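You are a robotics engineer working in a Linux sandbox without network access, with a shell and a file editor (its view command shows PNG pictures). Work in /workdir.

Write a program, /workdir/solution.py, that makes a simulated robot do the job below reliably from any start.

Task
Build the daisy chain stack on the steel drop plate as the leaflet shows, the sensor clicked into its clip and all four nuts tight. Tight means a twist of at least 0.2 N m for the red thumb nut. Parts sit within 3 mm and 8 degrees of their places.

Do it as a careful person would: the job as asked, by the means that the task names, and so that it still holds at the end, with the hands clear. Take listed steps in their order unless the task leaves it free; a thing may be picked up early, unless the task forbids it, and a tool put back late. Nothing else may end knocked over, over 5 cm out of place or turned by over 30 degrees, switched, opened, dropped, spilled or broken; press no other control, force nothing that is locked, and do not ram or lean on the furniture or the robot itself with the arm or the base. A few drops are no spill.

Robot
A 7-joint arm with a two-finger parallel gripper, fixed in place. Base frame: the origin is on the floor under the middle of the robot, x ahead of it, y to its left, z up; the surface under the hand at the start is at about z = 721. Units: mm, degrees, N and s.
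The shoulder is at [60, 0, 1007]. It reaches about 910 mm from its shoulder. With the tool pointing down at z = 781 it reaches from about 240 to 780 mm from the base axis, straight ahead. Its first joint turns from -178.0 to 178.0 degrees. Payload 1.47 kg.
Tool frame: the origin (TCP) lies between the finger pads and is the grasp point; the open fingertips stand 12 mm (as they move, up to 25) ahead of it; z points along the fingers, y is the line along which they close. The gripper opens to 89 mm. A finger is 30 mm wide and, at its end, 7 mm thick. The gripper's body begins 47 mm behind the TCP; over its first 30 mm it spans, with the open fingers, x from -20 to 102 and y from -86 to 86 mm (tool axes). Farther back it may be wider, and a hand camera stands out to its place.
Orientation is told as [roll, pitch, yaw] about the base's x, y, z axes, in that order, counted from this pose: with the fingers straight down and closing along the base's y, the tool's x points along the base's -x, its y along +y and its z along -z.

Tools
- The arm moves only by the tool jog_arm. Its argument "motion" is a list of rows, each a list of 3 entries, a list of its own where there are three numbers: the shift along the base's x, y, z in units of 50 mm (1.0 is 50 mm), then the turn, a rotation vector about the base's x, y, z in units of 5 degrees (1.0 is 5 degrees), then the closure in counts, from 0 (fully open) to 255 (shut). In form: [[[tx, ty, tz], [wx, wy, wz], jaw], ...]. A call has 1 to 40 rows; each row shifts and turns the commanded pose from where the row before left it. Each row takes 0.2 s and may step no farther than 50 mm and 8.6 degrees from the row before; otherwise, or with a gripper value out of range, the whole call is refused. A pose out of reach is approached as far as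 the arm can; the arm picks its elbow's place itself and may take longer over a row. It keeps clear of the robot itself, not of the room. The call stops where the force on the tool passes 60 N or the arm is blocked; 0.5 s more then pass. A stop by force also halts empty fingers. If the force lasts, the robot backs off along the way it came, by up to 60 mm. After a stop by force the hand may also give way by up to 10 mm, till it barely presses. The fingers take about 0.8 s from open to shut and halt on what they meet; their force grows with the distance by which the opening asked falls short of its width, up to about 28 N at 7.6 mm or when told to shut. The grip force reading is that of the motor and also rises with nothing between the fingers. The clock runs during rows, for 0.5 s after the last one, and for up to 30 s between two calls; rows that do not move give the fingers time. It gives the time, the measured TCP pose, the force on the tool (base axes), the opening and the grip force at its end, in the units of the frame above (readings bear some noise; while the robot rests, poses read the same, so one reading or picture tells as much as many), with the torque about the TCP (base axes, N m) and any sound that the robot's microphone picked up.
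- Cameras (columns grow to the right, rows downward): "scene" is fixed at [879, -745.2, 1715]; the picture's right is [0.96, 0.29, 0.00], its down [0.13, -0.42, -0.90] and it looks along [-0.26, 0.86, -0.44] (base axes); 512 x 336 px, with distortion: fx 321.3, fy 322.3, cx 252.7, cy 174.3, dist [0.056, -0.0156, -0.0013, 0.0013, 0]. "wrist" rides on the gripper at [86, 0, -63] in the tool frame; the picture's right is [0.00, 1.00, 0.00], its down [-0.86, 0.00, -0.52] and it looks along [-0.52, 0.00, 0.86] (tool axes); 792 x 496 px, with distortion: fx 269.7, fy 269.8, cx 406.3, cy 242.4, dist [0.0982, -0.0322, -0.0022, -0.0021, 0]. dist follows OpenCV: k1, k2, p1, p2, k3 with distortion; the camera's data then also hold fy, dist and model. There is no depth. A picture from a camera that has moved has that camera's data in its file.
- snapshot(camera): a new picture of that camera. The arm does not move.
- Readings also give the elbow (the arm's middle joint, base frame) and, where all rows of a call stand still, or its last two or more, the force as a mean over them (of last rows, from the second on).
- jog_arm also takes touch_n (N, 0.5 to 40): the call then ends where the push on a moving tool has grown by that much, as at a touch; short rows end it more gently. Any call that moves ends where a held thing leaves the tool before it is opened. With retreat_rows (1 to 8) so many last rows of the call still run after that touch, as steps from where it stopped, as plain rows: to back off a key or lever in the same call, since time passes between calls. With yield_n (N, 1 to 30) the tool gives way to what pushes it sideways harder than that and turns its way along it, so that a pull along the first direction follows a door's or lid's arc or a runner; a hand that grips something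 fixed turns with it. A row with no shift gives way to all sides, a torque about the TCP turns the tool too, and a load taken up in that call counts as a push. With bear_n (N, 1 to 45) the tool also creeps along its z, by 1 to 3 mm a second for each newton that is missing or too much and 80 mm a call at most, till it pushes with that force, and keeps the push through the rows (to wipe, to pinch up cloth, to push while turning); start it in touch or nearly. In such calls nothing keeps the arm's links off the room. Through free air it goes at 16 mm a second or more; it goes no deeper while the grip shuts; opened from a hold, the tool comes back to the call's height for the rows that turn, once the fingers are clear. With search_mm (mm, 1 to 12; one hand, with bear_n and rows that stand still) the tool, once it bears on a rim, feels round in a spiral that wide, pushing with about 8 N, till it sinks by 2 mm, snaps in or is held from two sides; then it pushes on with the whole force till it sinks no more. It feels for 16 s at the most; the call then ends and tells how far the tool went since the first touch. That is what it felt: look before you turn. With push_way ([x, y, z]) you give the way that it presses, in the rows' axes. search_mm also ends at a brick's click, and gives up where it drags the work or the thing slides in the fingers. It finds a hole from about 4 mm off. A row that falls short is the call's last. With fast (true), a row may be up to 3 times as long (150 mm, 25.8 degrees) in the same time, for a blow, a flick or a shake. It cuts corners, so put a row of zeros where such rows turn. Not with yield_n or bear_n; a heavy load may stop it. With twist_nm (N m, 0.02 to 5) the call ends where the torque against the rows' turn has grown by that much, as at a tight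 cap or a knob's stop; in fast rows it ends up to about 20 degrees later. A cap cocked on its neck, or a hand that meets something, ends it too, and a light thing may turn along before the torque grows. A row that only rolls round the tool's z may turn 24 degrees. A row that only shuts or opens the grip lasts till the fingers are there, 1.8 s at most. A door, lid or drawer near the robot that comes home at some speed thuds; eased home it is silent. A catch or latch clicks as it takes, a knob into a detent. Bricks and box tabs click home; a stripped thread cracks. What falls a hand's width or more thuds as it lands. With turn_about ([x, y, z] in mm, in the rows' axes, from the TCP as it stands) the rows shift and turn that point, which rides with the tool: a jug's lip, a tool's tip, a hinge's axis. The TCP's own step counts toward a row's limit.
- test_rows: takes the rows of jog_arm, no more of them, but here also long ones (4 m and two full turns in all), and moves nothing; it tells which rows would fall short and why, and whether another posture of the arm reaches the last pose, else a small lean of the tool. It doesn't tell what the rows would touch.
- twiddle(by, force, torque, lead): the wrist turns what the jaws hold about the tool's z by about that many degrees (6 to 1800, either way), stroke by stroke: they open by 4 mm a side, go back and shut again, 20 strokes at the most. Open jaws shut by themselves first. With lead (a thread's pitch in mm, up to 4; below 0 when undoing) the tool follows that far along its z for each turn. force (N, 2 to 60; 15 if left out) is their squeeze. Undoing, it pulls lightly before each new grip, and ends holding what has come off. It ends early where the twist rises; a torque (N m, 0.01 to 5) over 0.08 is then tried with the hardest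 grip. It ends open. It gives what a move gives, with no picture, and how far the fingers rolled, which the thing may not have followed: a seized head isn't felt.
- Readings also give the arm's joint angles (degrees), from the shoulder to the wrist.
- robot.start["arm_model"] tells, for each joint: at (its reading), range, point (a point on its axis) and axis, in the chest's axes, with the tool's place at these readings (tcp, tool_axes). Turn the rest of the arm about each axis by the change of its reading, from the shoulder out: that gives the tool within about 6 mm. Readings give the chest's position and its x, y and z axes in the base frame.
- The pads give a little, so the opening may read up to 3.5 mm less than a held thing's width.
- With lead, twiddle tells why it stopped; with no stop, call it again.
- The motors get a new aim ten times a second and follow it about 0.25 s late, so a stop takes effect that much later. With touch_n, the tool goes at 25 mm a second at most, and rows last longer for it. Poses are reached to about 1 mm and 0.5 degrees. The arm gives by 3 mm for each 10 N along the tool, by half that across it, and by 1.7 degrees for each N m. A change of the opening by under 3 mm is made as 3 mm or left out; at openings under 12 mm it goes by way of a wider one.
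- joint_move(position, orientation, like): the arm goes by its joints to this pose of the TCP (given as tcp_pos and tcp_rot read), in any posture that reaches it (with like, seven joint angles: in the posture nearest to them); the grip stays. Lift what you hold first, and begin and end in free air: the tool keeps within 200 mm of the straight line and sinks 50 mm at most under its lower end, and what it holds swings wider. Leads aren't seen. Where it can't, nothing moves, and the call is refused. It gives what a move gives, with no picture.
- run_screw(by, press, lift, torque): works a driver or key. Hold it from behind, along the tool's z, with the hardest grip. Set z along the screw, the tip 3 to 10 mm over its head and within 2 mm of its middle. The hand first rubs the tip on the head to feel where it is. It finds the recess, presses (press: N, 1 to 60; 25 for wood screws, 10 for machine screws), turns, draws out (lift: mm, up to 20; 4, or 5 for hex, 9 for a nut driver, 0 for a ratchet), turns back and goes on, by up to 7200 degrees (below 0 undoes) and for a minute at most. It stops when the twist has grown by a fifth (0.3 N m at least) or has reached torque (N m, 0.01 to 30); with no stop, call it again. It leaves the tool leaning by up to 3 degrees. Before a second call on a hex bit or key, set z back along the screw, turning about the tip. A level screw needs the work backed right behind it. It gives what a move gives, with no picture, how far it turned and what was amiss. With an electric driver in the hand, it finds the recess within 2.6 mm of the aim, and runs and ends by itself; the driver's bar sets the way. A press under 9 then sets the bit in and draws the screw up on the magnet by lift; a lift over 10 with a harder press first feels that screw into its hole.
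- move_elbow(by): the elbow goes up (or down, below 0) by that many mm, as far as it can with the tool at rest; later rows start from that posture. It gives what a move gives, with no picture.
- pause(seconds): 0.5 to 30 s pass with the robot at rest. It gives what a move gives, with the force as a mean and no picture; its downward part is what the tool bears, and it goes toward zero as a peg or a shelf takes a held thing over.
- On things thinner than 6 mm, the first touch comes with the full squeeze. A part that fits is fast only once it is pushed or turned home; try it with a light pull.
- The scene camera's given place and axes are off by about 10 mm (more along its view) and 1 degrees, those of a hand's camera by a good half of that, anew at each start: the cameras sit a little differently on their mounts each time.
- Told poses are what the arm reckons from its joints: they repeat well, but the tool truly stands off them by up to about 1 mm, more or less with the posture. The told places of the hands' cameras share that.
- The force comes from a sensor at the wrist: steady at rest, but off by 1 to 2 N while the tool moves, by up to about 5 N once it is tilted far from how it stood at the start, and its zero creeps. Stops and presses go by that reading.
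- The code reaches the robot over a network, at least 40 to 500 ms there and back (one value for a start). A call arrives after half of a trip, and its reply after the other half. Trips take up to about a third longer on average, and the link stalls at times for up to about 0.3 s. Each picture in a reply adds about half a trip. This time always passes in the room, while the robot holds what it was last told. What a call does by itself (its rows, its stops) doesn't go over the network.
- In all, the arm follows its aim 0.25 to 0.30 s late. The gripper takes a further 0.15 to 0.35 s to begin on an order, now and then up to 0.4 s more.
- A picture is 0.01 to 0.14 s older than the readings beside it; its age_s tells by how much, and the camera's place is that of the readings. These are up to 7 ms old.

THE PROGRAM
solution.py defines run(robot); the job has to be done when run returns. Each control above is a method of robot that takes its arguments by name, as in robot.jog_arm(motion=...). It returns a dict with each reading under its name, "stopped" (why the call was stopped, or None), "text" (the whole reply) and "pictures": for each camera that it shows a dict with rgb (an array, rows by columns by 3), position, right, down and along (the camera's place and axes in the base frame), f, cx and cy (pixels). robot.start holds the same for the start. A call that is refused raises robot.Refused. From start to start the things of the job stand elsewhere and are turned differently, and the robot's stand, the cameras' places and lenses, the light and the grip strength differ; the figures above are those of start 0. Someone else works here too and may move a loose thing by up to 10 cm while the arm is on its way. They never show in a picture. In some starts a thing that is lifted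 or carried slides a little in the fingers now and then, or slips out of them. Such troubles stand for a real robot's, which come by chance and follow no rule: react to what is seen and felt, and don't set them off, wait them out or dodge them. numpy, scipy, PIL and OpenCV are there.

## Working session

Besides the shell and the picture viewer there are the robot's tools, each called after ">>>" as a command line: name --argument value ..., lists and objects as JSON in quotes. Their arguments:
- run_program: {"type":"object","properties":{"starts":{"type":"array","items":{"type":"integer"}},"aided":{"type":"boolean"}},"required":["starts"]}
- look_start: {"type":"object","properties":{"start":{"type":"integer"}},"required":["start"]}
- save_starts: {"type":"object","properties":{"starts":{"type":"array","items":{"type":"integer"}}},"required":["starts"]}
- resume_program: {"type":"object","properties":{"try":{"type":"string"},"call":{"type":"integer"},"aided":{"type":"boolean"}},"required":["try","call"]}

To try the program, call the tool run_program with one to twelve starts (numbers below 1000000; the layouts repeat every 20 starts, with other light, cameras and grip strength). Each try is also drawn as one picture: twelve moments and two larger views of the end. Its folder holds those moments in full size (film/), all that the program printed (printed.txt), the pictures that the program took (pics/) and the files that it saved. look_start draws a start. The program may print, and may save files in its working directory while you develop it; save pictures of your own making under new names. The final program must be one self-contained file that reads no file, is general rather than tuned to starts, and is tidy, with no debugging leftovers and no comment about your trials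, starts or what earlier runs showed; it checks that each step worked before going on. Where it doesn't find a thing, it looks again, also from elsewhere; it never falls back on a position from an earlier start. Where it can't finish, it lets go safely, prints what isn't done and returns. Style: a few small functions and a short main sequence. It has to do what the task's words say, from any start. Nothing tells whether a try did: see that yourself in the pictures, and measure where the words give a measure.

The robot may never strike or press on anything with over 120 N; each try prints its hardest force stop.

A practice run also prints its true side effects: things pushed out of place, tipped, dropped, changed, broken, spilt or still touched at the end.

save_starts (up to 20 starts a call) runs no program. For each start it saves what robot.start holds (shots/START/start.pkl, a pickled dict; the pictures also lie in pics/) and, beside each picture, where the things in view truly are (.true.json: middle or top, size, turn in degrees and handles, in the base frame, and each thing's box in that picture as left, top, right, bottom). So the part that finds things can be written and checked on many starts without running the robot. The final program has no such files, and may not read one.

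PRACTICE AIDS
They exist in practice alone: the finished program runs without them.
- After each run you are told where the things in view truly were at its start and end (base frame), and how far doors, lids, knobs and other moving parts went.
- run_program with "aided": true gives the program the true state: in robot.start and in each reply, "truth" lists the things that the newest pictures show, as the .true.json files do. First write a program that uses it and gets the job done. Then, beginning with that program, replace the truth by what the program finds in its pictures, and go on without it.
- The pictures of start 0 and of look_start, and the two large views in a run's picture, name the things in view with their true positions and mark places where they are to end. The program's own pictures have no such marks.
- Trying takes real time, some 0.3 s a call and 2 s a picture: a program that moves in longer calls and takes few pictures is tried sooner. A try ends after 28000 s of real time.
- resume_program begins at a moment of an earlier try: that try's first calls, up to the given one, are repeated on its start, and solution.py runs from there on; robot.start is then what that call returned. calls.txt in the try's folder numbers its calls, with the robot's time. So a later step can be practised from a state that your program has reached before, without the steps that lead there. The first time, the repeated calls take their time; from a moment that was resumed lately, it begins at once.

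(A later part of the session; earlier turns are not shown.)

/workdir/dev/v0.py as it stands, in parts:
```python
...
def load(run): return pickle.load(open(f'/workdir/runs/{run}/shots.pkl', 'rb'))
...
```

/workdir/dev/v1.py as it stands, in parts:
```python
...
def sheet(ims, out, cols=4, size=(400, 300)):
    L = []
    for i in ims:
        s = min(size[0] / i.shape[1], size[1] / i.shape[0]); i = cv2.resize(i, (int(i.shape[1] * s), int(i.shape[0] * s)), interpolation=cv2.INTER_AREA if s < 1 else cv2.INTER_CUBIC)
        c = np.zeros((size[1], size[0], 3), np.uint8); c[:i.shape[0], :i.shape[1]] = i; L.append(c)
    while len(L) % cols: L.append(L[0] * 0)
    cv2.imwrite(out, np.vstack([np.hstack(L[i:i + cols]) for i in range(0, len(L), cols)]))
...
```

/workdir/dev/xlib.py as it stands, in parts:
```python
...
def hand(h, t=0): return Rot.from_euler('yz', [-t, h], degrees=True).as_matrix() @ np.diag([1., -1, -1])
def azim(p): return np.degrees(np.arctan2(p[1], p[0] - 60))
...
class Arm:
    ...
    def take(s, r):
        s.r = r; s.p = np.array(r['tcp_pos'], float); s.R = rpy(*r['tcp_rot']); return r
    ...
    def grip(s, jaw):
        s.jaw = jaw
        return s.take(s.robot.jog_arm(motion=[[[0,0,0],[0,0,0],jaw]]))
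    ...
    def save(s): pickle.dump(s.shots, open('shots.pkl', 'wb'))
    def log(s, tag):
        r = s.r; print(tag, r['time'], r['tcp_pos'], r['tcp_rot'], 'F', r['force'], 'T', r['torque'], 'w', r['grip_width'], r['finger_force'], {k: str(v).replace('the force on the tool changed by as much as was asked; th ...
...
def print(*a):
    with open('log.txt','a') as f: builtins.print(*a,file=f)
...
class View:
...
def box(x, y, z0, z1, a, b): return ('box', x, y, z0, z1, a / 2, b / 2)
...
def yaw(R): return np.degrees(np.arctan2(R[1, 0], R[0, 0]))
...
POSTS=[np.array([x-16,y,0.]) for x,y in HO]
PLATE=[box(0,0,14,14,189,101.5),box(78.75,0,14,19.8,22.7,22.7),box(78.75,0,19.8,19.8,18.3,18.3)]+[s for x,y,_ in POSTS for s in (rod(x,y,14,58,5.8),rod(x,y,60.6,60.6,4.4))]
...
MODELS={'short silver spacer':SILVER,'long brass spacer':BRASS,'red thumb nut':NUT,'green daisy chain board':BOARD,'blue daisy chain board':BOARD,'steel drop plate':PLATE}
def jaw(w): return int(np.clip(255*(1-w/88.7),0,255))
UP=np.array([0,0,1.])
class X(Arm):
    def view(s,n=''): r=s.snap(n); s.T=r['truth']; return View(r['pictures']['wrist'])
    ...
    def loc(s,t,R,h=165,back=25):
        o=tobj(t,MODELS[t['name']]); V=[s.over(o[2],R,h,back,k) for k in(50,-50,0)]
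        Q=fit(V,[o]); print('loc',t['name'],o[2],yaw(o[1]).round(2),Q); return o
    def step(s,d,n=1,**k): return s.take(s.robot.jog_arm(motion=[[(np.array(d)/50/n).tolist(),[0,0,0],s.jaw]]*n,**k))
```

```bash
cd /workdir; cat runs/004*/log.txt
```

```text
loc steel drop plate [359.09 387.23 720.98] -42.94 [[0.51 0.52 0.54]]
[0.2, 0, 0] [-0.8 -0.8 -0.5] [0.1, 0.0, -132.9]
[0.2, 0, 0] [-0.8 -0.8 -0.5] [0.1, 0.0, -132.9]
[0.2, 0, 0] [-0.8 -0.8 -0.5] [0.1, 0.0, -132.9]
[0.2, 0, 0] [-0.8 -0.8 -0.5] [0.1, 0.0, -132.9]
[0.2, 0, 0] [ 0.2 -0.4 -0.5] [0.1, 0.0, -132.9]
[0.2, 0, 0] [ 0.1 -0.4 -0.5] [0.1, 0.0, -132.9]
[0.2, 0, 0] [ 0.1 -0.4 -0.5] [0.1, 0.0, -132.9]
[0.2, 0, 0] [ 0.1 -0.4 -0.5] [0.1, 0.0, -132.9]
[0, 0.3, 0] [ 0.1 -0.4 -0.5] [0.1, 0.0, -132.9]
[0, 0.3, 0] [ 0.1 -0.4 -0.5] [0.1, 0.0, -132.9]
[0, 0.3, 0] [ 1.3 -0.2 -0.3] [0.1, 0.0, -132.9]
[0, 0.3, 0] [ 1.1 -0.2 -0.3] [0.1, 0.0, -132.9]
[0, 0.3, 0] [ 0.8  0.9 -0.6] [0.1, 0.0, -132.9]
[0, 0.3, 0] [ 0.8  0.8 -0.6] [0.1, 0.0, -132.9]
[0, -0.3, 0] [ 0.8  0.8 -0.6] [0.1, 0.0, -132.9]
[0, -0.3, 0] [ 0.8  0.8 -0.6] [0.1, 0.0, -132.9]
[0, -0.3, 0] [ 1.3 -0.4 -0.4] [0.1, 0.0, -132.9]
[0, -0.3, 0] [ 1.3 -0.3 -0.4] [0.1, 0.0, -132.9]
[0, -0.3, 0] [ 1.2 -0.3 -0.4] [0.1, 0.0, -132.9]
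[0, -0.3, 0] [ 0.6 -1.4 -0.5] [0.1, 0.0, -132.9]
[0, 0, -0.3] [ 0.6 -1.3 -0.4] [0.1, 0.0, -132.9]
[0, 0, -0.3] [ 0.6 -1.3 -0.4] [0.1, 0.0, -132.9]
[0, 0, -0.3] [ 0.6 -1.4 -1.5] [0.1, 0.0, -132.9]
[0, 0, -0.3] [ 0.6 -1.4 -1.4] [0.1, 0.0, -132.9]
1 20 [ 0.5 -1.3 17.6] [0.1, 0.0, -132.9]
1 -20 [ 0.9 -1.3 -0.8] [0.1, 0.1, -132.9]
1 20 [ 0.7 -0.8 18.6] [0.1, 0.0, -132.9]
1 -20 [ 1.3 -1.2 -1. ] [0.1, 0.0, -132.9]
1 20 [ 0.3 -1.  18.3] [0.1, 0.0, -132.9]
1 -20 [ 1.  -0.3 -0.6] [0.1, 0.0, -132.9]
5 20 [ 1.  -1.3 18.5] [0.1, 0.0, -132.9]
5 -20 [ 0.5 -1.1 -1.3] [0.1, 0.0, -132.9]
5 20 [ 0.4 -0.9 19.1] [0.1, 0.0, -132.9]
5 -20 [ 1.3 -1.4 -1.1] [0.1, 0.0, -132.9]
5 20 [ 0.5 -0.9 18.6] [0.1, 0.0, -132.9]
5 -20 [ 1.  -0.6 -1.7] [0.1, 0.0, -132.9]
20 20 [ 1.  -1.2 18.5] [0.1, 0.0, -132.9]
20 -20 [ 0.9 -0.5 -1.1] [0.1, 0.0, -132.9]
20 20 [ 0.6 -0.9 18.3] [0.1, 0.0, -132.9]
20 -20 [ 1.  -0.6 -1.6] [0.1, 0.0, -132.9]
20 20 [ 0.5 -1.2 18.4] [0.1, 0.0, -132.9]
20 -20 [ 1.3 -0.9 -1.4] [0.1, 0.0, -132.9]
pause [ 1.2 -0.9 -1.3] [0.1, 0.0, -132.9]
pause [ 1.2 -0.9 -1.3] [0.1, 0.0, -132.9]
pause [ 1.2 -0.9 -1.3] [0.1, 0.0, -132.9]
[ 0.3 -1.3 -2.3] [0.1, 0.0, -132.9] [50.0, 14.8, 2.3, 122.8, -1.0, 42.4, 5.9]
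[ 0.8 -1.2 -3.2] [0.1, 0.0, -132.9] [50.0, 15.0, 2.3, 122.8, -1.0, 42.3, 5.8]
[ 0.5 -1.2 -4.4] [0.1, 0.0, -132.9] [50.0, 15.1, 2.3, 122.9, -1.0, 42.1, 5.9]
[ 0.5 -0.9 -5.5] [0.1, 0.0, -132.9] [50.0, 15.2, 2.3, 122.9, -1.0, 41.9, 5.9]
[ 0.6 -1.2 -6.7] [0.1, 0.0, -132.9] [50.0, 15.3, 2.3, 123.0, -1.1, 41.8, 5.9]
[ 0.7 -1.1 -7.5] [0.1, 0.0, -132.9] [50.0, 15.4, 2.3, 123.0, -1.1, 41.6, 5.9]
[ 0.6 -1.2 -8.6] [0.1, 0.0, -132.9] [49.9, 15.5, 2.3, 123.1, -1.1, 41.4, 5.9]
[ 0.6 -1.3 -9.6] [0.1, 0.0, -132.9] [49.9, 15.7, 2.3, 123.0, -1.1, 41.3, 5.9]
loc short silver spacer [383.2  263.44 719.9 ] -134.0 [[0.44 0.52 0.5 ]]
at 91.7 [382.8, 263.0, 748.2] [-0.4, 0.1, -133.4] F [-0.3, 0.4, -0.2] T [-0.05, -0.02, 0.0] w 30.4 0.1 
[383.2  263.44 719.9 ]
grip 93.2 [383.3, 263.4, 748.6] [-0.4, 0.1, -133.3] F [0.0, 0.8, 0.0] T [-0.11, 0.01, 0.0] w 14.1 28.0 {'mean force': '[0.09, 0.7, 0.06]'}
off [-0.09  0.1  28.7 ]
up 94.2 [382.4, 262.9, 828.3] [0.5, 0.1, -132.8] F [-0.2, 0.2, -0.4] T [-0.02, -0.02, -0.01] w 14.1 27.8 
[[0.45]] [-0.76 -0.08 29.15]
e 0 [  0.06   0.63 -64.13]
  down 100.0 [368.9, 338.6, 802.5] [-0.2, -0.1, -133.3] F [-0.3, 0.2, -0.1] T [-0.02, -0.03, 0.0] w 14.1 27.9 
    [ -0.06   0.2  -52.83]
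e 0.7 [  0.27  -0.19 -63.53]
  down 106.0 [368.6, 338.8, 804.6] [0.0, 0.3, -133.4] F [-1.0, -0.1, -0.1] T [-0.04, -0.04, 0.0] w 14.1 27.5 {'stopped in row 11': 'touch'}
    [  0.08  -0.05 -54.93]
e -0.7 [ -1.39  -0.48 -62.73]
  down 111.9 [368.1, 338.4, 801.0] [-0.2, -0.1, -132.9] F [0.2, 0.4, 0.0] T [-0.04, 0.02, 0.0] w 14.1 27.8 
    [ -0.76  -0.24 -51.33]
e 1.4 [  1.19   0.19 -63.83]
  down 116.9 [369.1, 339.5, 808.9] [0.1, -0.3, -132.8] F [-0.3, 0.8, 0.3] T [-0.11, -0.02, 0.0] w 14.1 28.5 {'stopped in row 7': 'touch'}
    [  0.63  -0.11 -59.23]
e -1.4 [ -0.87   0.06 -64.53]
  down 123.0 [367.8, 338.1, 802.1] [0.0, 0.4, -133.3] F [0.3, 0.5, 0.0] T [-0.08, 0.05, 0.0] w 14.1 27.7 
    [ -0.93  -0.16 -52.43]
e 2 [  1.68  -0.27 -64.33]
  down 128.1 [369.8, 340.9, 809.1] [0.1, 0.0, -133.1] F [-0.3, 0.2, 0.3] T [-0.05, -0.02, 0.0] w 14.1 28.1 {'stopped in row 8': 'touch'}
    [  2.28  -0.56 -59.43]
e -2 [ -2.     0.57 -64.33]
  down 133.5 [367.7, 338.0, 808.4] [0.0, 0.0, -133.1] F [-0.1, 1.4, 0.4] T [-0.08, -0.05, 0.0] w 14.1 27.8 {'stopped in row 9': 'touch'}
    [ -1.27  -0.16 -58.73]
e 3 [  2.53   0.44 -64.63]
  down 138.6 [371.3, 340.8, 809.3] [0.1, 0.0, -133.1] F [-0.4, 0.5, 0.5] T [-0.08, -0.05, 0.0] w 14.1 27.6 {'stopped in row 8': 'touch'}
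    [  3.23   0.61 -59.63]
e -3 [ -3.5    0.87 -64.43]
  down 143.6 [367.1, 336.0, 809.3] [0.1, 0.0, -133.1] F [-0.2, 0.0, 0.4] T [-0.01, -0.01, 0.0] w 14.1 28.0 {'stopped in row 8': 'touch'}
    [ -3.14   0.81 -59.63]
[[0.49]] [-1.71  0.06 29.02]
search 150.9 [367.8, 338.2, 762.5] [-0.1, 0.4, -132.7] F [-0.5, 0.4, 0.2] T [-0.09, -0.08, 0.01] w 14.1 27.5 {'mean force': '[0.05, 0.13, 2.15]', 'the tool went since the first touch': '[0.6, 0.7, -46.8]', 'stopped in row 5': 'it sank and bears again, or is held from two sides; the commanded pose is now the measured one'}
    [ -0.86  -0.28 -12.83]
```

```bash
cd /workdir && cat >> dev/xlib.py <<'E'
class Y(X):
    """tracks the commanded pose"""
    def __init__(s, robot):
        X.__init__(s, robot); s.cp, s.cR = s.p, s.R
    def go(s, p, R=None, step=40., **k):
        R = s.cR if R is None else R
        s.p, s.R = s.cp, s.cR; p0 = s.cp
        r = X.go(s, p, R, step, **k)
        s.cp, s.cR = np.array(p, float), R
        if "row's line" in r['text']:
            d = (p - p0) / np.linalg.norm(p - p0); s.cp = p0 + d * ((s.p - p0) @ d)
        elif 'measured one' in r['text'] or 'out of reach' in r['text']: s.cp, s.cR = s.p, s.R
        return r
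    def bear(s, n=5, **k):
        r = s.step([0, 0, 0], n, **k); s.cp, s.cR = s.p, s.R; return r
    def pick(s, t, R, z=27.5, w=32, lift=80):
        o = s.loc(t, R)
        if 'board' in t['name']: R = hand(yaw(o[1]) + (180 if (o[1][:, 0] @ R[:, 0]) < 0 else 0))
        o[2][2] = t['foot_top_z'][0]
        s.jaw = jaw(w); s.go(o[2] + UP * 60, R); s.go(o[2] + UP * z, R, step=8); s.log('at')
        s.grip(255); s.log('grip'); off = (o[2] - s.p) @ s.R; print('off', off); off[1] = 0
        s.go(s.cp + UP * lift, R); s.view('held ' + t['name']); s.shots[-1]['off'] = off
        return off
E
cat dev/xlib.py > solution.py; cat >> solution.py <<'E'
def run(robot):
    a = Y(robot); View.mount=np.array([0.82,1.58,5.89,0.85,0.28,-0.31]); T=robot.start['truth']
    T.append(dict(name='short silver spacer',centre=[575,107,727],yaw=0,foot_top_z=[721,733]))
    get=lambda n:[t for t in T if n in t['name']]
    R=hand(47)
    pl=a.loc(get('drop')[0],R,200,60)
    posts=[pl[2]+pl[1]@p for p in POSTS]
    def spacers(n):
        for t,post in zip(get(n),posts):
            far=np.hypot(t['centre'][0]-60,t['centre'][1])>570
            off=a.pick(t,hand(azim(t['centre'])+(140 if far else 0)),27.5 if n=='silver' else 33)
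            p=post-R@off
            a.go(p+UP*80,R); a.go(p+UP*63,R,step=10)
            a.bear(bear_n=6,search_mm=4); a.log('search'); print('   ',(a.p+a.R@off-post)@R)
            a.grip(jaw(28)); a.go(p+UP*85,R); a.view('placed')
    def board(n):
        t=get(n)[0]; h=t['yaw']+180
        off=a.pick(t,hand(h),30)
        Rb=hand(yaw(pl[1])+180); c=pl[2]+pl[1]@[-16,0,0]; p=c-Rb@off
        a.go(p+UP*80,Rb); a.go(p+UP*64,Rb,step=10); a.view('board over'); a.log('over')
        a.bear(bear_n=6,search_mm=4); a.log('search'); print('   ',(a.p+a.R@off-c)@Rb)
        a.grip(jaw(28)); a.go(p+UP*85,Rb); a.view('placed')
    spacers('silver'); board('green'); spacers('brass'); board('blue')
    t,post=get('nut')[1],posts[0]
    off=a.pick(t,hand(40),28,42); p=post-R@off
    a.go(p+UP*80,R); a.go(p+UP*63,R,step=10); a.log('nut above')
    a.go(p+UP*54,R,step=1,touch_n=3); a.log('nut touch'); print('   ',(a.p+a.R@off-post)@R); a.view('nut')
    for k in range(3):
        a.take(robot.twiddle(by=1080,force=15,torque=0.3,lead=1.0)); a.log('tw'); print('   ',(a.p+a.R@off-post)@R,a.r['joint angles']); a.view('nut'); print([t for t in a.T if 'nut' in t['name'] and t['centre'][2]>750])
    a.save()
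E
```

```text
(no output)
```

>>> run_program --starts '[0]' --aided true

```text
start 0: the program ran to its end; ended at 466 s after 199 calls; force stops 1, the hardest at 60 N; side effects: ds nut on the floor; picture: runs/005_start0/film.png
truly, at the start (base frame, mm): long brass spacer middle [501.0, 48.0, 733.0], turned -11.0 degrees; short silver spacer middle [384.0, 263.0, 727.0], turned -134.0 degrees; long brass spacer middle [672.0, 185.0, 733.0], turned 96.0 degrees; short silver spacer middle [521.0, 422.0, 727.0], turned 19.0 degrees; long brass spacer middle [669.0, 334.0, 733.0], turned 76.0 degrees; short silver spacer middle [505.0, 367.0, 727.0], turned 122.0 degrees; long brass spacer middle [390.0, 141.0, 733.0], turned -80.0 degrees; green daisy chain board middle [160.0, 468.0, 729.0], turned -82.0 degrees; blue daisy chain board middle [278.0, 623.0, 729.0], turned 11.0 degrees; red thumb nut middle [523.0, 319.0, 735.0], turned 55.0 degrees; red thumb nut middle [264.0, 258.0, 729.0], turned -124.0 degrees; red thumb nut middle [336.0, 230.0, 729.0], turned 4.0 degrees; red thumb nut middle [568.0, 243.0, 735.0], turned -75.0 degrees; purple shock sensor middle [404.0, 525.0, 729.0], turned -177.0 degrees; steel drop plate middle [360.0, 387.0, 751.0], turned -43.0 degrees
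truly, at the end (base frame, mm): long brass spacer middle [292.0, 413.0, 761.0], turned 23.0 degrees; short silver spacer middle [291.0, 413.0, 741.0], turned -111.0 degrees; long brass spacer middle [372.0, 335.0, 761.0], turned -49.0 degrees; short silver spacer middle [372.0, 334.0, 741.0], turned -23.0 degrees; long brass spacer middle [412.0, 376.0, 761.0], turned -68.0 degrees; green daisy chain board middle [352.0, 395.0, 755.0], turned -44.0 degrees; blue daisy chain board middle [353.0, 394.0, 781.0], turned -45.0 degrees; red thumb nut middle [523.0, 319.0, 735.0], turned 55.0 degrees; red thumb nut middle [336.0, 230.0, 729.0], turned 4.0 degrees; red thumb nut middle [568.0, 243.0, 735.0], turned -75.0 degrees; purple shock sensor middle [404.0, 525.0, 729.0], turned -177.0 degrees; steel drop plate middle [364.0, 383.0, 751.0], turned -44.0 degrees; daisy chain stack leaflet middle [585.0, 604.0, 854.0], turned -45.0 degrees
```

```bash
cd /workdir; grep -vE '^(at|grip) ' runs/005*/log.txt | sed 's/; the commanded pose is now the measured one//; s/it sank and bears again, or is held from two sides/sank/'
```

```text
loc steel drop plate [359.14 387.39 720.81] -42.88 [[0.54 0.51 0.52]]
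loc short silver spacer [383.24 263.6  719.95] -134.0 [[0.42 0.55 0.51]]
off [-1.13  0.46 28.2 ]
search 31.7 [286.7, 416.0, 762.2] [0.4, -0.2, -133.7] F [0.3, 0.4, 0.2] T [-0.08, 0.03, 0.0] w 13.1 28.1 {'mean force': '[-0.69, -0.16, 3.96]', 'the tool went since the first touch': '[-1.3, -0.5, -0.9]', 'stopped in row 5': 'sank'}
    [ -0.56  -0.37 -13.2 ]
loc short silver spacer [520.59 423.15 719.96] 19.0 [[0.48 0.49 0.45]]
off [ 0.09 -0.49 26.7 ]
search 65.8 [325.9, 457.5, 761.3] [0.2, 0.3, -133.2] F [0.1, 0.3, 0.8] T [-0.05, 0.01, 0.01] w 12.7 27.7 {'mean force': '[0.23, 0.29, 3.2]', 'the tool went since the first touch': '[-1.7, -1.7, -46.9]', 'stopped in row 5': 'sank'}
    [ -0.02   0.03 -13.79]
loc short silver spacer [504.51 368.1  720.49] 122.0 [[0.44 0.43 0.4 ]]
off [ 1.24  0.18 27.8 ]
search 109.2 [368.2, 335.9, 761.5] [0.0, 0.9, -133.9] F [3.9, 5.3, 2.3] T [0.0, -0.06, -0.01] w 12.7 27.4 {'mean force': '[-0.59, 0.54, 4.82]', 'the tool went since the first touch': '[-0.5, -1.5, -1.2]'}
    [ -0.89   1.71 -12.92]
loc short silver spacer [575.01 108.02 719.97] 0.0 [[0.39 0.53 0.4 ]]
off [ 4.49 -3.33 25.45]
search 137.5 [404.6, 376.3, 760.6] [0.0, -0.5, -132.8] F [-3.8, -3.3, 13.5] T [0.11, -0.25, -0.02] w 13.1 27.6 {'mean force': '[-0.2, 0.55, 3.09]', 'the tool went since the first touch': '[2.3, 0.6, -46.2]', 'stopped in row 5': 'sank'}
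    [ -1.92   0.86 -14.31]
loc green daisy chain board [160.21 467.71 720.66] -81.64 [[0.52 0.48 0.55]]
off [-0.55 -0.67 30.2 ]
over 154.1 [347.4, 398.8, 814.9] [0.2, 0.1, -42.9] F [0.0, 0.2, -0.4] T [-0.04, 0.02, 0.01] w 12.7 28.0 {'stops so far': '1, the hardest at 60 N'}
search 159.7 [347.5, 397.8, 777.0] [0.0, 0.1, -42.8] F [-0.7, 0.3, -0.2] T [-0.06, -0.08, 0.0] w 12.7 27.9 {'mean force': '[-0.41, -0.26, 1.19]', 'the tool went since the first touch': '[0.0, -0.9, -33.7]', 'stops so far': '1, the hardest at 60 N', 'stopped in row 5': 'sank'}
    [ -0.88  -0.29 -25.99]
loc long brass spacer [500.71  48.95 720.46] -11.0 [[0.42 0.52 0.64]]
off [-0.45 -0.11 32.8 ]
search 185.4 [286.7, 413.6, 781.5] [0.4, 0.2, -132.8] F [0.0, -0.2, 0.4] T [-0.02, 0.01, 0.01] w 12.7 28.0 {'mean force': '[-0.21, -0.42, 2.64]', 'the tool went since the first touch': '[-1.5, -2.5, -33.1]', 'stops so far': '1, the hardest at 60 N', 'stopped in row 5': 'sank'}
    [ -1.42   1.31 -27.89]
loc long brass spacer [673.03 185.46 719.2 ] 96.0 [[0.59 0.54 0.39]]
off [-0.93 -0.35 33.2 ]
search 215.4 [326.4, 456.6, 781.6] [0.2, 0.5, -132.8] F [-0.4, 0.5, 0.3] T [-0.05, -0.08, -0.01] w 12.7 27.9 {'mean force': '[0.01, 0.22, 3.21]', 'the tool went since the first touch': '[-0.1, -2.7, -33.2]', 'stops so far': '1, the hardest at 60 N', 'stopped in row 5': 'sank'}
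    [ -1.2    1.03 -27.59]
loc long brass spacer [669.21 334.7  720.92] 76.0 [[0.65 0.55 0.56]]
off [-0.19 -0.1  33.1 ]
search 243.4 [369.0, 337.8, 781.3] [0.1, 0.5, -133.1] F [-0.4, -0.1, 0.2] T [-0.01, -0.04, 0.01] w 14.1 27.9 {'mean force': '[-0.02, 0.27, 3.25]', 'the tool went since the first touch': '[0.4, -3.0, -33.3]', 'stops so far': '1, the hardest at 60 N', 'stopped in row 5': 'sank'}
    [ -0.53   1.03 -27.39]
loc long brass spacer [389.72 141.57 719.99] -80.0 [[0.5  0.53 0.55]]
off [-0.1  -0.09 32.2 ]
search 266.2 [407.7, 380.0, 780.7] [0.5, 0.1, -133.1] F [-0.4, -0.1, 0.8] T [-0.03, -0.02, 0.01] w 12.7 28.2 {'mean force': '[-0.18, -0.08, 2.69]', 'the tool went since the first touch': '[-1.1, -2.4, -33.1]', 'stops so far': '1, the hardest at 60 N', 'stopped in row 5': 'sank'}
    [ -1.42   0.89 -27.7 ]
loc blue daisy chain board [277.68 623.98 720.94] 10.53 [[0.54 0.61 0.66]]
off [ 0.12  0.24 29.7 ]
over 285.4 [347.2, 398.0, 814.0] [-0.1, -0.1, -42.9] F [-0.3, 0.1, -0.1] T [-0.01, -0.03, 0.0] w 12.7 27.8 {'stops so far': '1, the hardest at 60 N'}
search 303.8 [352.7, 394.5, 802.1] [0.4, 0.2, -45.5] F [-2.5, 0.7, 8.1] T [-0.13, 0.01, 0.24] w 13.1 27.8 {'mean force': '[-0.02, 0.0, 5.12]', 'the tool went since the first touch': '[4.6, -3.4, -0.5]', 'stops so far': '1, the hardest at 60 N'}
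    [ -6.23   1.04 -51.6 ]
loc red thumb nut [263.02 258.87 720.82] -124.0 [[0.48 0.63 0.62]]
off [-0.92 -2.01 25.4 ]
nut above 323.1 [288.1, 414.2, 806.7] [-0.2, 0.1, -133.6] F [-1.1, -1.9, 8.2] T [-0.09, -0.03, 0.0] w 23.6 28.6 {'stops so far': '1, the hardest at 60 N'}
nut touch 324.3 [288.3, 414.4, 806.7] [-0.3, 0.0, -133.6] F [-0.2, -0.1, 0.5] T [-0.02, -0.05, 0.0] w 23.6 28.0 {'stops so far': '1, the hardest at 60 N', 'stopped in row 3': 'touch'}
    [ -0.33   1.56 -60.49]
tw 345.5 [291.8, 412.3, 803.0] [-0.2, -0.1, -94.0] F [0.6, 0.3, 0.0] T [-0.06, -0.06, 0.03] w 5.5 27.5 {'mean force': '[2.12, 0.33, 0.08]', 'heard': 'thud, thud, thud', 'stops so far': '1, the hardest at 60 N', 'fingers rolled': '140.0', 'strokes': '2'}
    [  0.64   6.24 -56.8 ] [11.0, 24.1, 50.5, 126.0, -28.1, 41.8, -5.3]
[]
tw 405.7 [291.5, 413.7, 802.8] [0.0, -1.0, 86.2] F [-0.1, 0.2, -0.4] T [-0.04, -0.02, 0.01] w 12.7 0.0 {'mean force': '[-0.16, 0.22, -0.37]', 'stops so far': '1, the hardest at 60 N', 'fingers rolled': '710.0', 'strokes': '8'}
    [  3.32   3.66 -56.61] [52.0, 15.3, 8.6, 128.0, -3.1, 36.0, 156.7]
[]
tw 465.5 [292.5, 412.9, 801.6] [0.0, -0.9, 86.0] F [-0.2, 0.2, -0.1] T [-0.03, -0.02, 0.0] w 12.7 0.0 {'mean force': '[-0.77, 0.09, -0.07]', 'stops so far': '1, the hardest at 60 N', 'fingers rolled': '900.0', 'strokes': '6'}
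    [  3.38   4.97 -55.41] [56.1, 15.3, 4.4, 128.1, -1.2, 35.8, 155.3]
[]
```

```bash
cd /workdir; grep -E '^(at|grip) ' runs/005*/log.txt | cut -c1-330 | sed -n '1,2p;7,8p;21,22p'; sed -n 58,72p runs/005*/calls.txt | tr '\n' ';'; cd dev; cat > /tmp/a.py <<'E'
import sys; sys.path.insert(0,'.')
from v1 import *
S=load('005_start0')
print([(i,s['name']) for i,s in enumerate(S) if s['name']])
for i in range(18,23): print(S[i]['r']['joint angles'],S[i]['r']['tcp_pos'],S[i]['r']['elbow'])
sheet([S[i]['pic']['rgb'][...,::-1][150:,130:660] for i in (6,21,26,27,32,53,54,58,59)],'/tmp/a.png',3,(530,346))
E
python3 /tmp/a.py
```

```text
at 14.7 [383.8, 264.8, 749.3] [0.1, 0.0, -141.0] F [0.0, 0.7, 0.3] T [-0.11, 0.01, 0.01] w 32.5 0.0 
grip 16.1 [383.8, 264.7, 749.2] [0.1, 0.0, -141.0] F [-0.1, 0.4, 0.3] T [-0.05, 0.0, 0.0] w 14.1 27.8 {'mean force': '[-0.09, 0.62, 0.31]'}
at 122.0 [572.3, 104.0, 746.4] [0.0, -0.9, -168.1] F [-1.5, 0.5, 3.5] T [-0.09, -0.01, 0.01] w 32.5 0.2 
grip 123.8 [571.6, 103.9, 746.5] [0.0, -0.7, -168.1] F [-0.2, 0.2, 3.5] T [-0.07, 0.0, 0.0] w 14.1 27.6 {'mean force': '[-0.4, 0.32, 3.43]'}
at 317.0 [264.7, 257.4, 745.3] [-0.1, -0.1, -140.8] F [-2.6, -1.7, 6.4] T [-0.05, -0.08, -0.02] w 42.0 0.6 {'stops so far': '1, the hardest at 60 N'}
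grip 318.6 [265.0, 257.9, 746.4] [0.0, 0.0, -140.7] F [-0.8, -0.9, 8.8] T [-0.05, 0.02, -0.04] w 23.6 27.6 {'mean force': '[-1.89, -1.2, 9.23]', 'stops so far': '1, the hardest at 60 N'}
58 115.2 s jog_arm;59 115.3 s snapshot;60 117.4 s jog_arm;61 117.5 s snapshot;62 118.6 s jog_arm;63 118.7 s snapshot;64 120.3 s jog_arm;65 122.0 s jog_arm;66 123.8 s jog_arm;67 125.6 s jog_arm;68 125.8 s snapshot;69 128.0 s jog_arm;70 129.1 s jog_arm;71 137.5 s jog_arm;72 138.4 s jog_arm;[(6, 'held short silver spacer'), (7, 'placed'), (11, 'held short silver spacer'), (12, 'placed'), (16, 'held short silver spacer'), (17, 'placed'), (21, 'held short silver spacer'), (22, 'placed'), (26, 'held green daisy chain board'), (27, 'board over'), (28, 'placed'), (32, 'held long brass spacer'), (33, 'placed'), (37, 'held long brass spacer'), (38, 'placed'), (42, 'held long brass spacer'), (43, 'placed'), (47, 'held long brass spacer'), (48, 'placed'), (52, 'held blue daisy chain board'), (53, 'board over'), (54, 'placed'), (58, 'held red thumb nut'), (59, 'nut'), (60, 'nut'), (61, 'nut'), (62, 'nut')]
[10.5, 12.3, -5.1, 128.1, 1.4, 40.5, -7.5] [521.7, 43.5, 819.7] [173.0, 16.2, 1281.9]
[18.1, 12.3, -0.5, 128.2, 0.2, 40.5, 5.5] [502.1, 139.9, 819.7] [168.0, 35.0, 1282.0]
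[13.9, 11.9, -2.6, 128.7, 0.9, 40.3, -1.1] [512.2, 91.1, 819.6] [168.9, 25.2, 1282.9]
[13.4, 20.9, -2.0, 114.4, 1.1, 45.5, -1.1] [571.6, 104.2, 825.3] [210.0, 33.9, 1261.9]
[33.8, 18.6, 14.4, 117.6, -6.3, 44.3, 4.7] [405.1, 378.3, 831.3] [170.8, 90.0, 1267.9]
```

View /tmp/a.png

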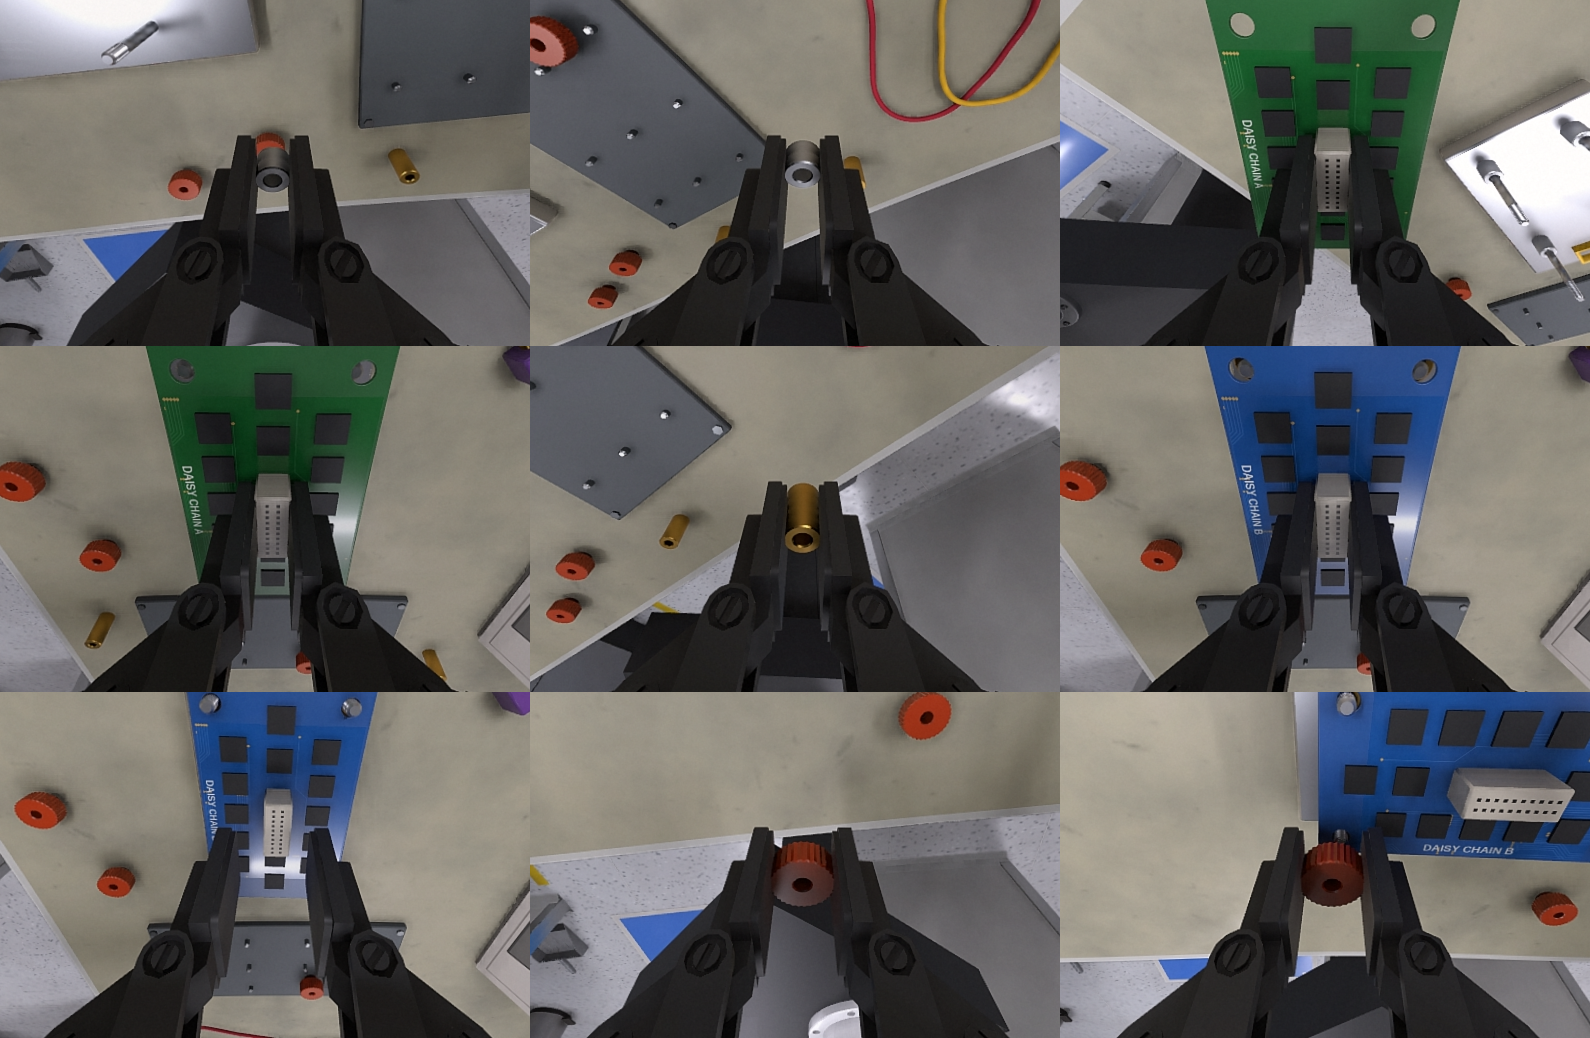

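```bash
cd /workdir && awk '$2>303 && $2<310' runs/005*/calls.txt; cat >> dev/xlib.py <<'E'
class Z(Y):
    n=1
    def go(s, p, R=None, step=40., **k):
        R = s.cR if R is None else R
        s.p, s.R = s.cp, s.cR; p0 = s.cp
        r = X.go(s, p, R, step, **k)
        s.cp, s.cR = np.array(p, float), R
        if "row's line" in r['text']:
            d = (p - p0) / (1e-9+np.linalg.norm(p - p0)); s.cp = p0 + d * ((s.p - p0) @ d)
        elif r['stopped'] or 'out of reach' in r['text']: s.lost()
        elif not k:
            e=s.p-s.cp; w=Rot.from_matrix(s.R@s.cR.T).as_rotvec(degrees=True)
            s.n=1 if abs(e).max()>1.3 else min(s.n+1,8)
            s.cp=s.cp+e/s.n
            if abs(w).max()>.7 or s.n==2: s.cR=s.R
        return r
    def lost(s): s.cp,s.cR,s.n=s.p,s.R,0
    def bear(s, n=5, **k):
        r = s.step([0, 0, 0], n, **k); s.lost(); return r
    def roll(s, deg, n, **k):
        s.take(s.robot.jog_arm(motion=[[[0,0,0],[0,0,-deg/n/5],s.jaw]]*n,**k)); s.lost()
    def settle(s,p,R):
        for d in (6,4,2,0): s.go(p+UP*d,R)
E
cat dev/xlib.py > solution.py; cat >> solution.py <<'E'
def run(robot):
    a = Z(robot); View.mount=np.array([0.82,1.58,5.89,0.85,0.28,-0.31]); a.n=0
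    R=hand(47); a.jaw=0
    a.go(a.p+UP*150,R); a.view(); T=a.T
    get=lambda n:[t for t in T if n in t['name']]
    MODELS['steel drop plate']=PLATE+[box(-16,0,51.6,53.2,132,77)]
    for k,t in enumerate(get('nut')[:3]):
        a.jaw=0
        pl=a.loc(get('drop')[0],R,200,60); post=pl[2]+pl[1]@POSTS[k]
        off=a.pick(t,hand(40),29,42); Rn=hand(azim(post)+(150 if k else 0)); p=post-Rn@off
        a.go(p+UP*80,Rn); a.settle(p+UP*64,Rn); a.log('nut above')
        def rel(): print('   ',(a.p+a.R@off-post),a.r['joint angles'][6])
        def tr(): a.view('nut'); print([(t['centre'],t['yaw'],t['tilt'],t['foot_top_z']) for t in a.T if ('nut' in t['name'] or 'drop' in t['name']) and t['centre'][2]>750])
        a.go(p+UP*54,Rn,step=1,touch_n=3); a.log('nut touch'); rel(); tr()
        if k:
            for i in range(3):
                a.roll(100,10,bear_n=4); a.log('roll'); rel(); tr()
            a.go(a.cp+UP*3,None,step=.5,touch_n=3); a.log('pull'); rel(); tr()
        for i in range(4):
            a.take(robot.twiddle(by=1800,force=15,torque=0.3,lead=1.0)); a.lost(); a.log('tw'); rel(); tr()
            if a.r['stopped'] or 'twist' in a.r['text']: print(a.r['text']); break
        a.grip(jaw(40)); a.go(a.cp,hand(azim(post))); a.grip(255); a.log('regrip')
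        for i in range(2):
            a.roll(30,20,twist_nm=0.3); a.log('twist'); tr()
        a.grip(jaw(40)); a.go(a.cp+UP*60)
    a.save()
E
```

```text
175 303.8 s jog_arm
176 305.4 s jog_arm
177 306.2 s jog_arm
178 306.3 s snapshot
179 309.6 s jog_arm
180 309.7 s snapshot
```

>>> resume_program --try "005_start0" --call 177 --aided true

```text
start 0: the program ran to its end; ended at 1030 s after 137 calls; force stops 1, the hardest at 60 N; side effects: none; picture: runs/006_start0/film.png
truly, at the start (base frame, mm): long brass spacer middle [501.0, 48.0, 733.0], turned -11.0 degrees; short silver spacer middle [384.0, 263.0, 727.0], turned -134.0 degrees; long brass spacer middle [672.0, 185.0, 733.0], turned 96.0 degrees; short silver spacer middle [521.0, 422.0, 727.0], turned 19.0 degrees; long brass spacer middle [669.0, 334.0, 733.0], turned 76.0 degrees; short silver spacer middle [505.0, 367.0, 727.0], turned 122.0 degrees; long brass spacer middle [390.0, 141.0, 733.0], turned -80.0 degrees; green daisy chain board middle [160.0, 468.0, 729.0], turned -82.0 degrees; blue daisy chain board middle [278.0, 623.0, 729.0], turned 11.0 degrees; red thumb nut middle [523.0, 319.0, 735.0], turned 55.0 degrees; red thumb nut middle [264.0, 258.0, 729.0], turned -124.0 degrees; red thumb nut middle [336.0, 230.0, 729.0], turned 4.0 degrees; red thumb nut middle [568.0, 243.0, 735.0], turned -75.0 degrees; purple shock sensor middle [404.0, 525.0, 729.0], turned -177.0 degrees; steel drop plate middle [360.0, 387.0, 751.0], turned -43.0 degrees
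truly, at the end (base frame, mm): long brass spacer middle [412.0, 374.0, 761.0], turned -68.0 degrees; green daisy chain board middle [352.0, 394.0, 755.0], turned -45.0 degrees; blue daisy chain board middle [352.0, 392.0, 781.0], turned -45.0 degrees; red thumb nut middle [292.0, 412.0, 782.0], turned 59.0 degrees; red thumb nut middle [332.0, 453.0, 782.0], turned 10.0 degrees; red thumb nut middle [371.0, 333.0, 782.0], turned 115.0 degrees; red thumb nut middle [568.0, 243.0, 735.0], turned -75.0 degrees; purple shock sensor middle [404.0, 525.0, 729.0], turned -177.0 degrees; steel drop plate middle [363.0, 382.0, 751.0], turned -45.0 degrees; daisy chain stack leaflet middle [585.0, 604.0, 854.0], turned -45.0 degrees; red test lead middle [625.0, 41.0, 723.0]; red banana plug middle [728.0, 147.0, 727.0], turned -48.0 degrees
```

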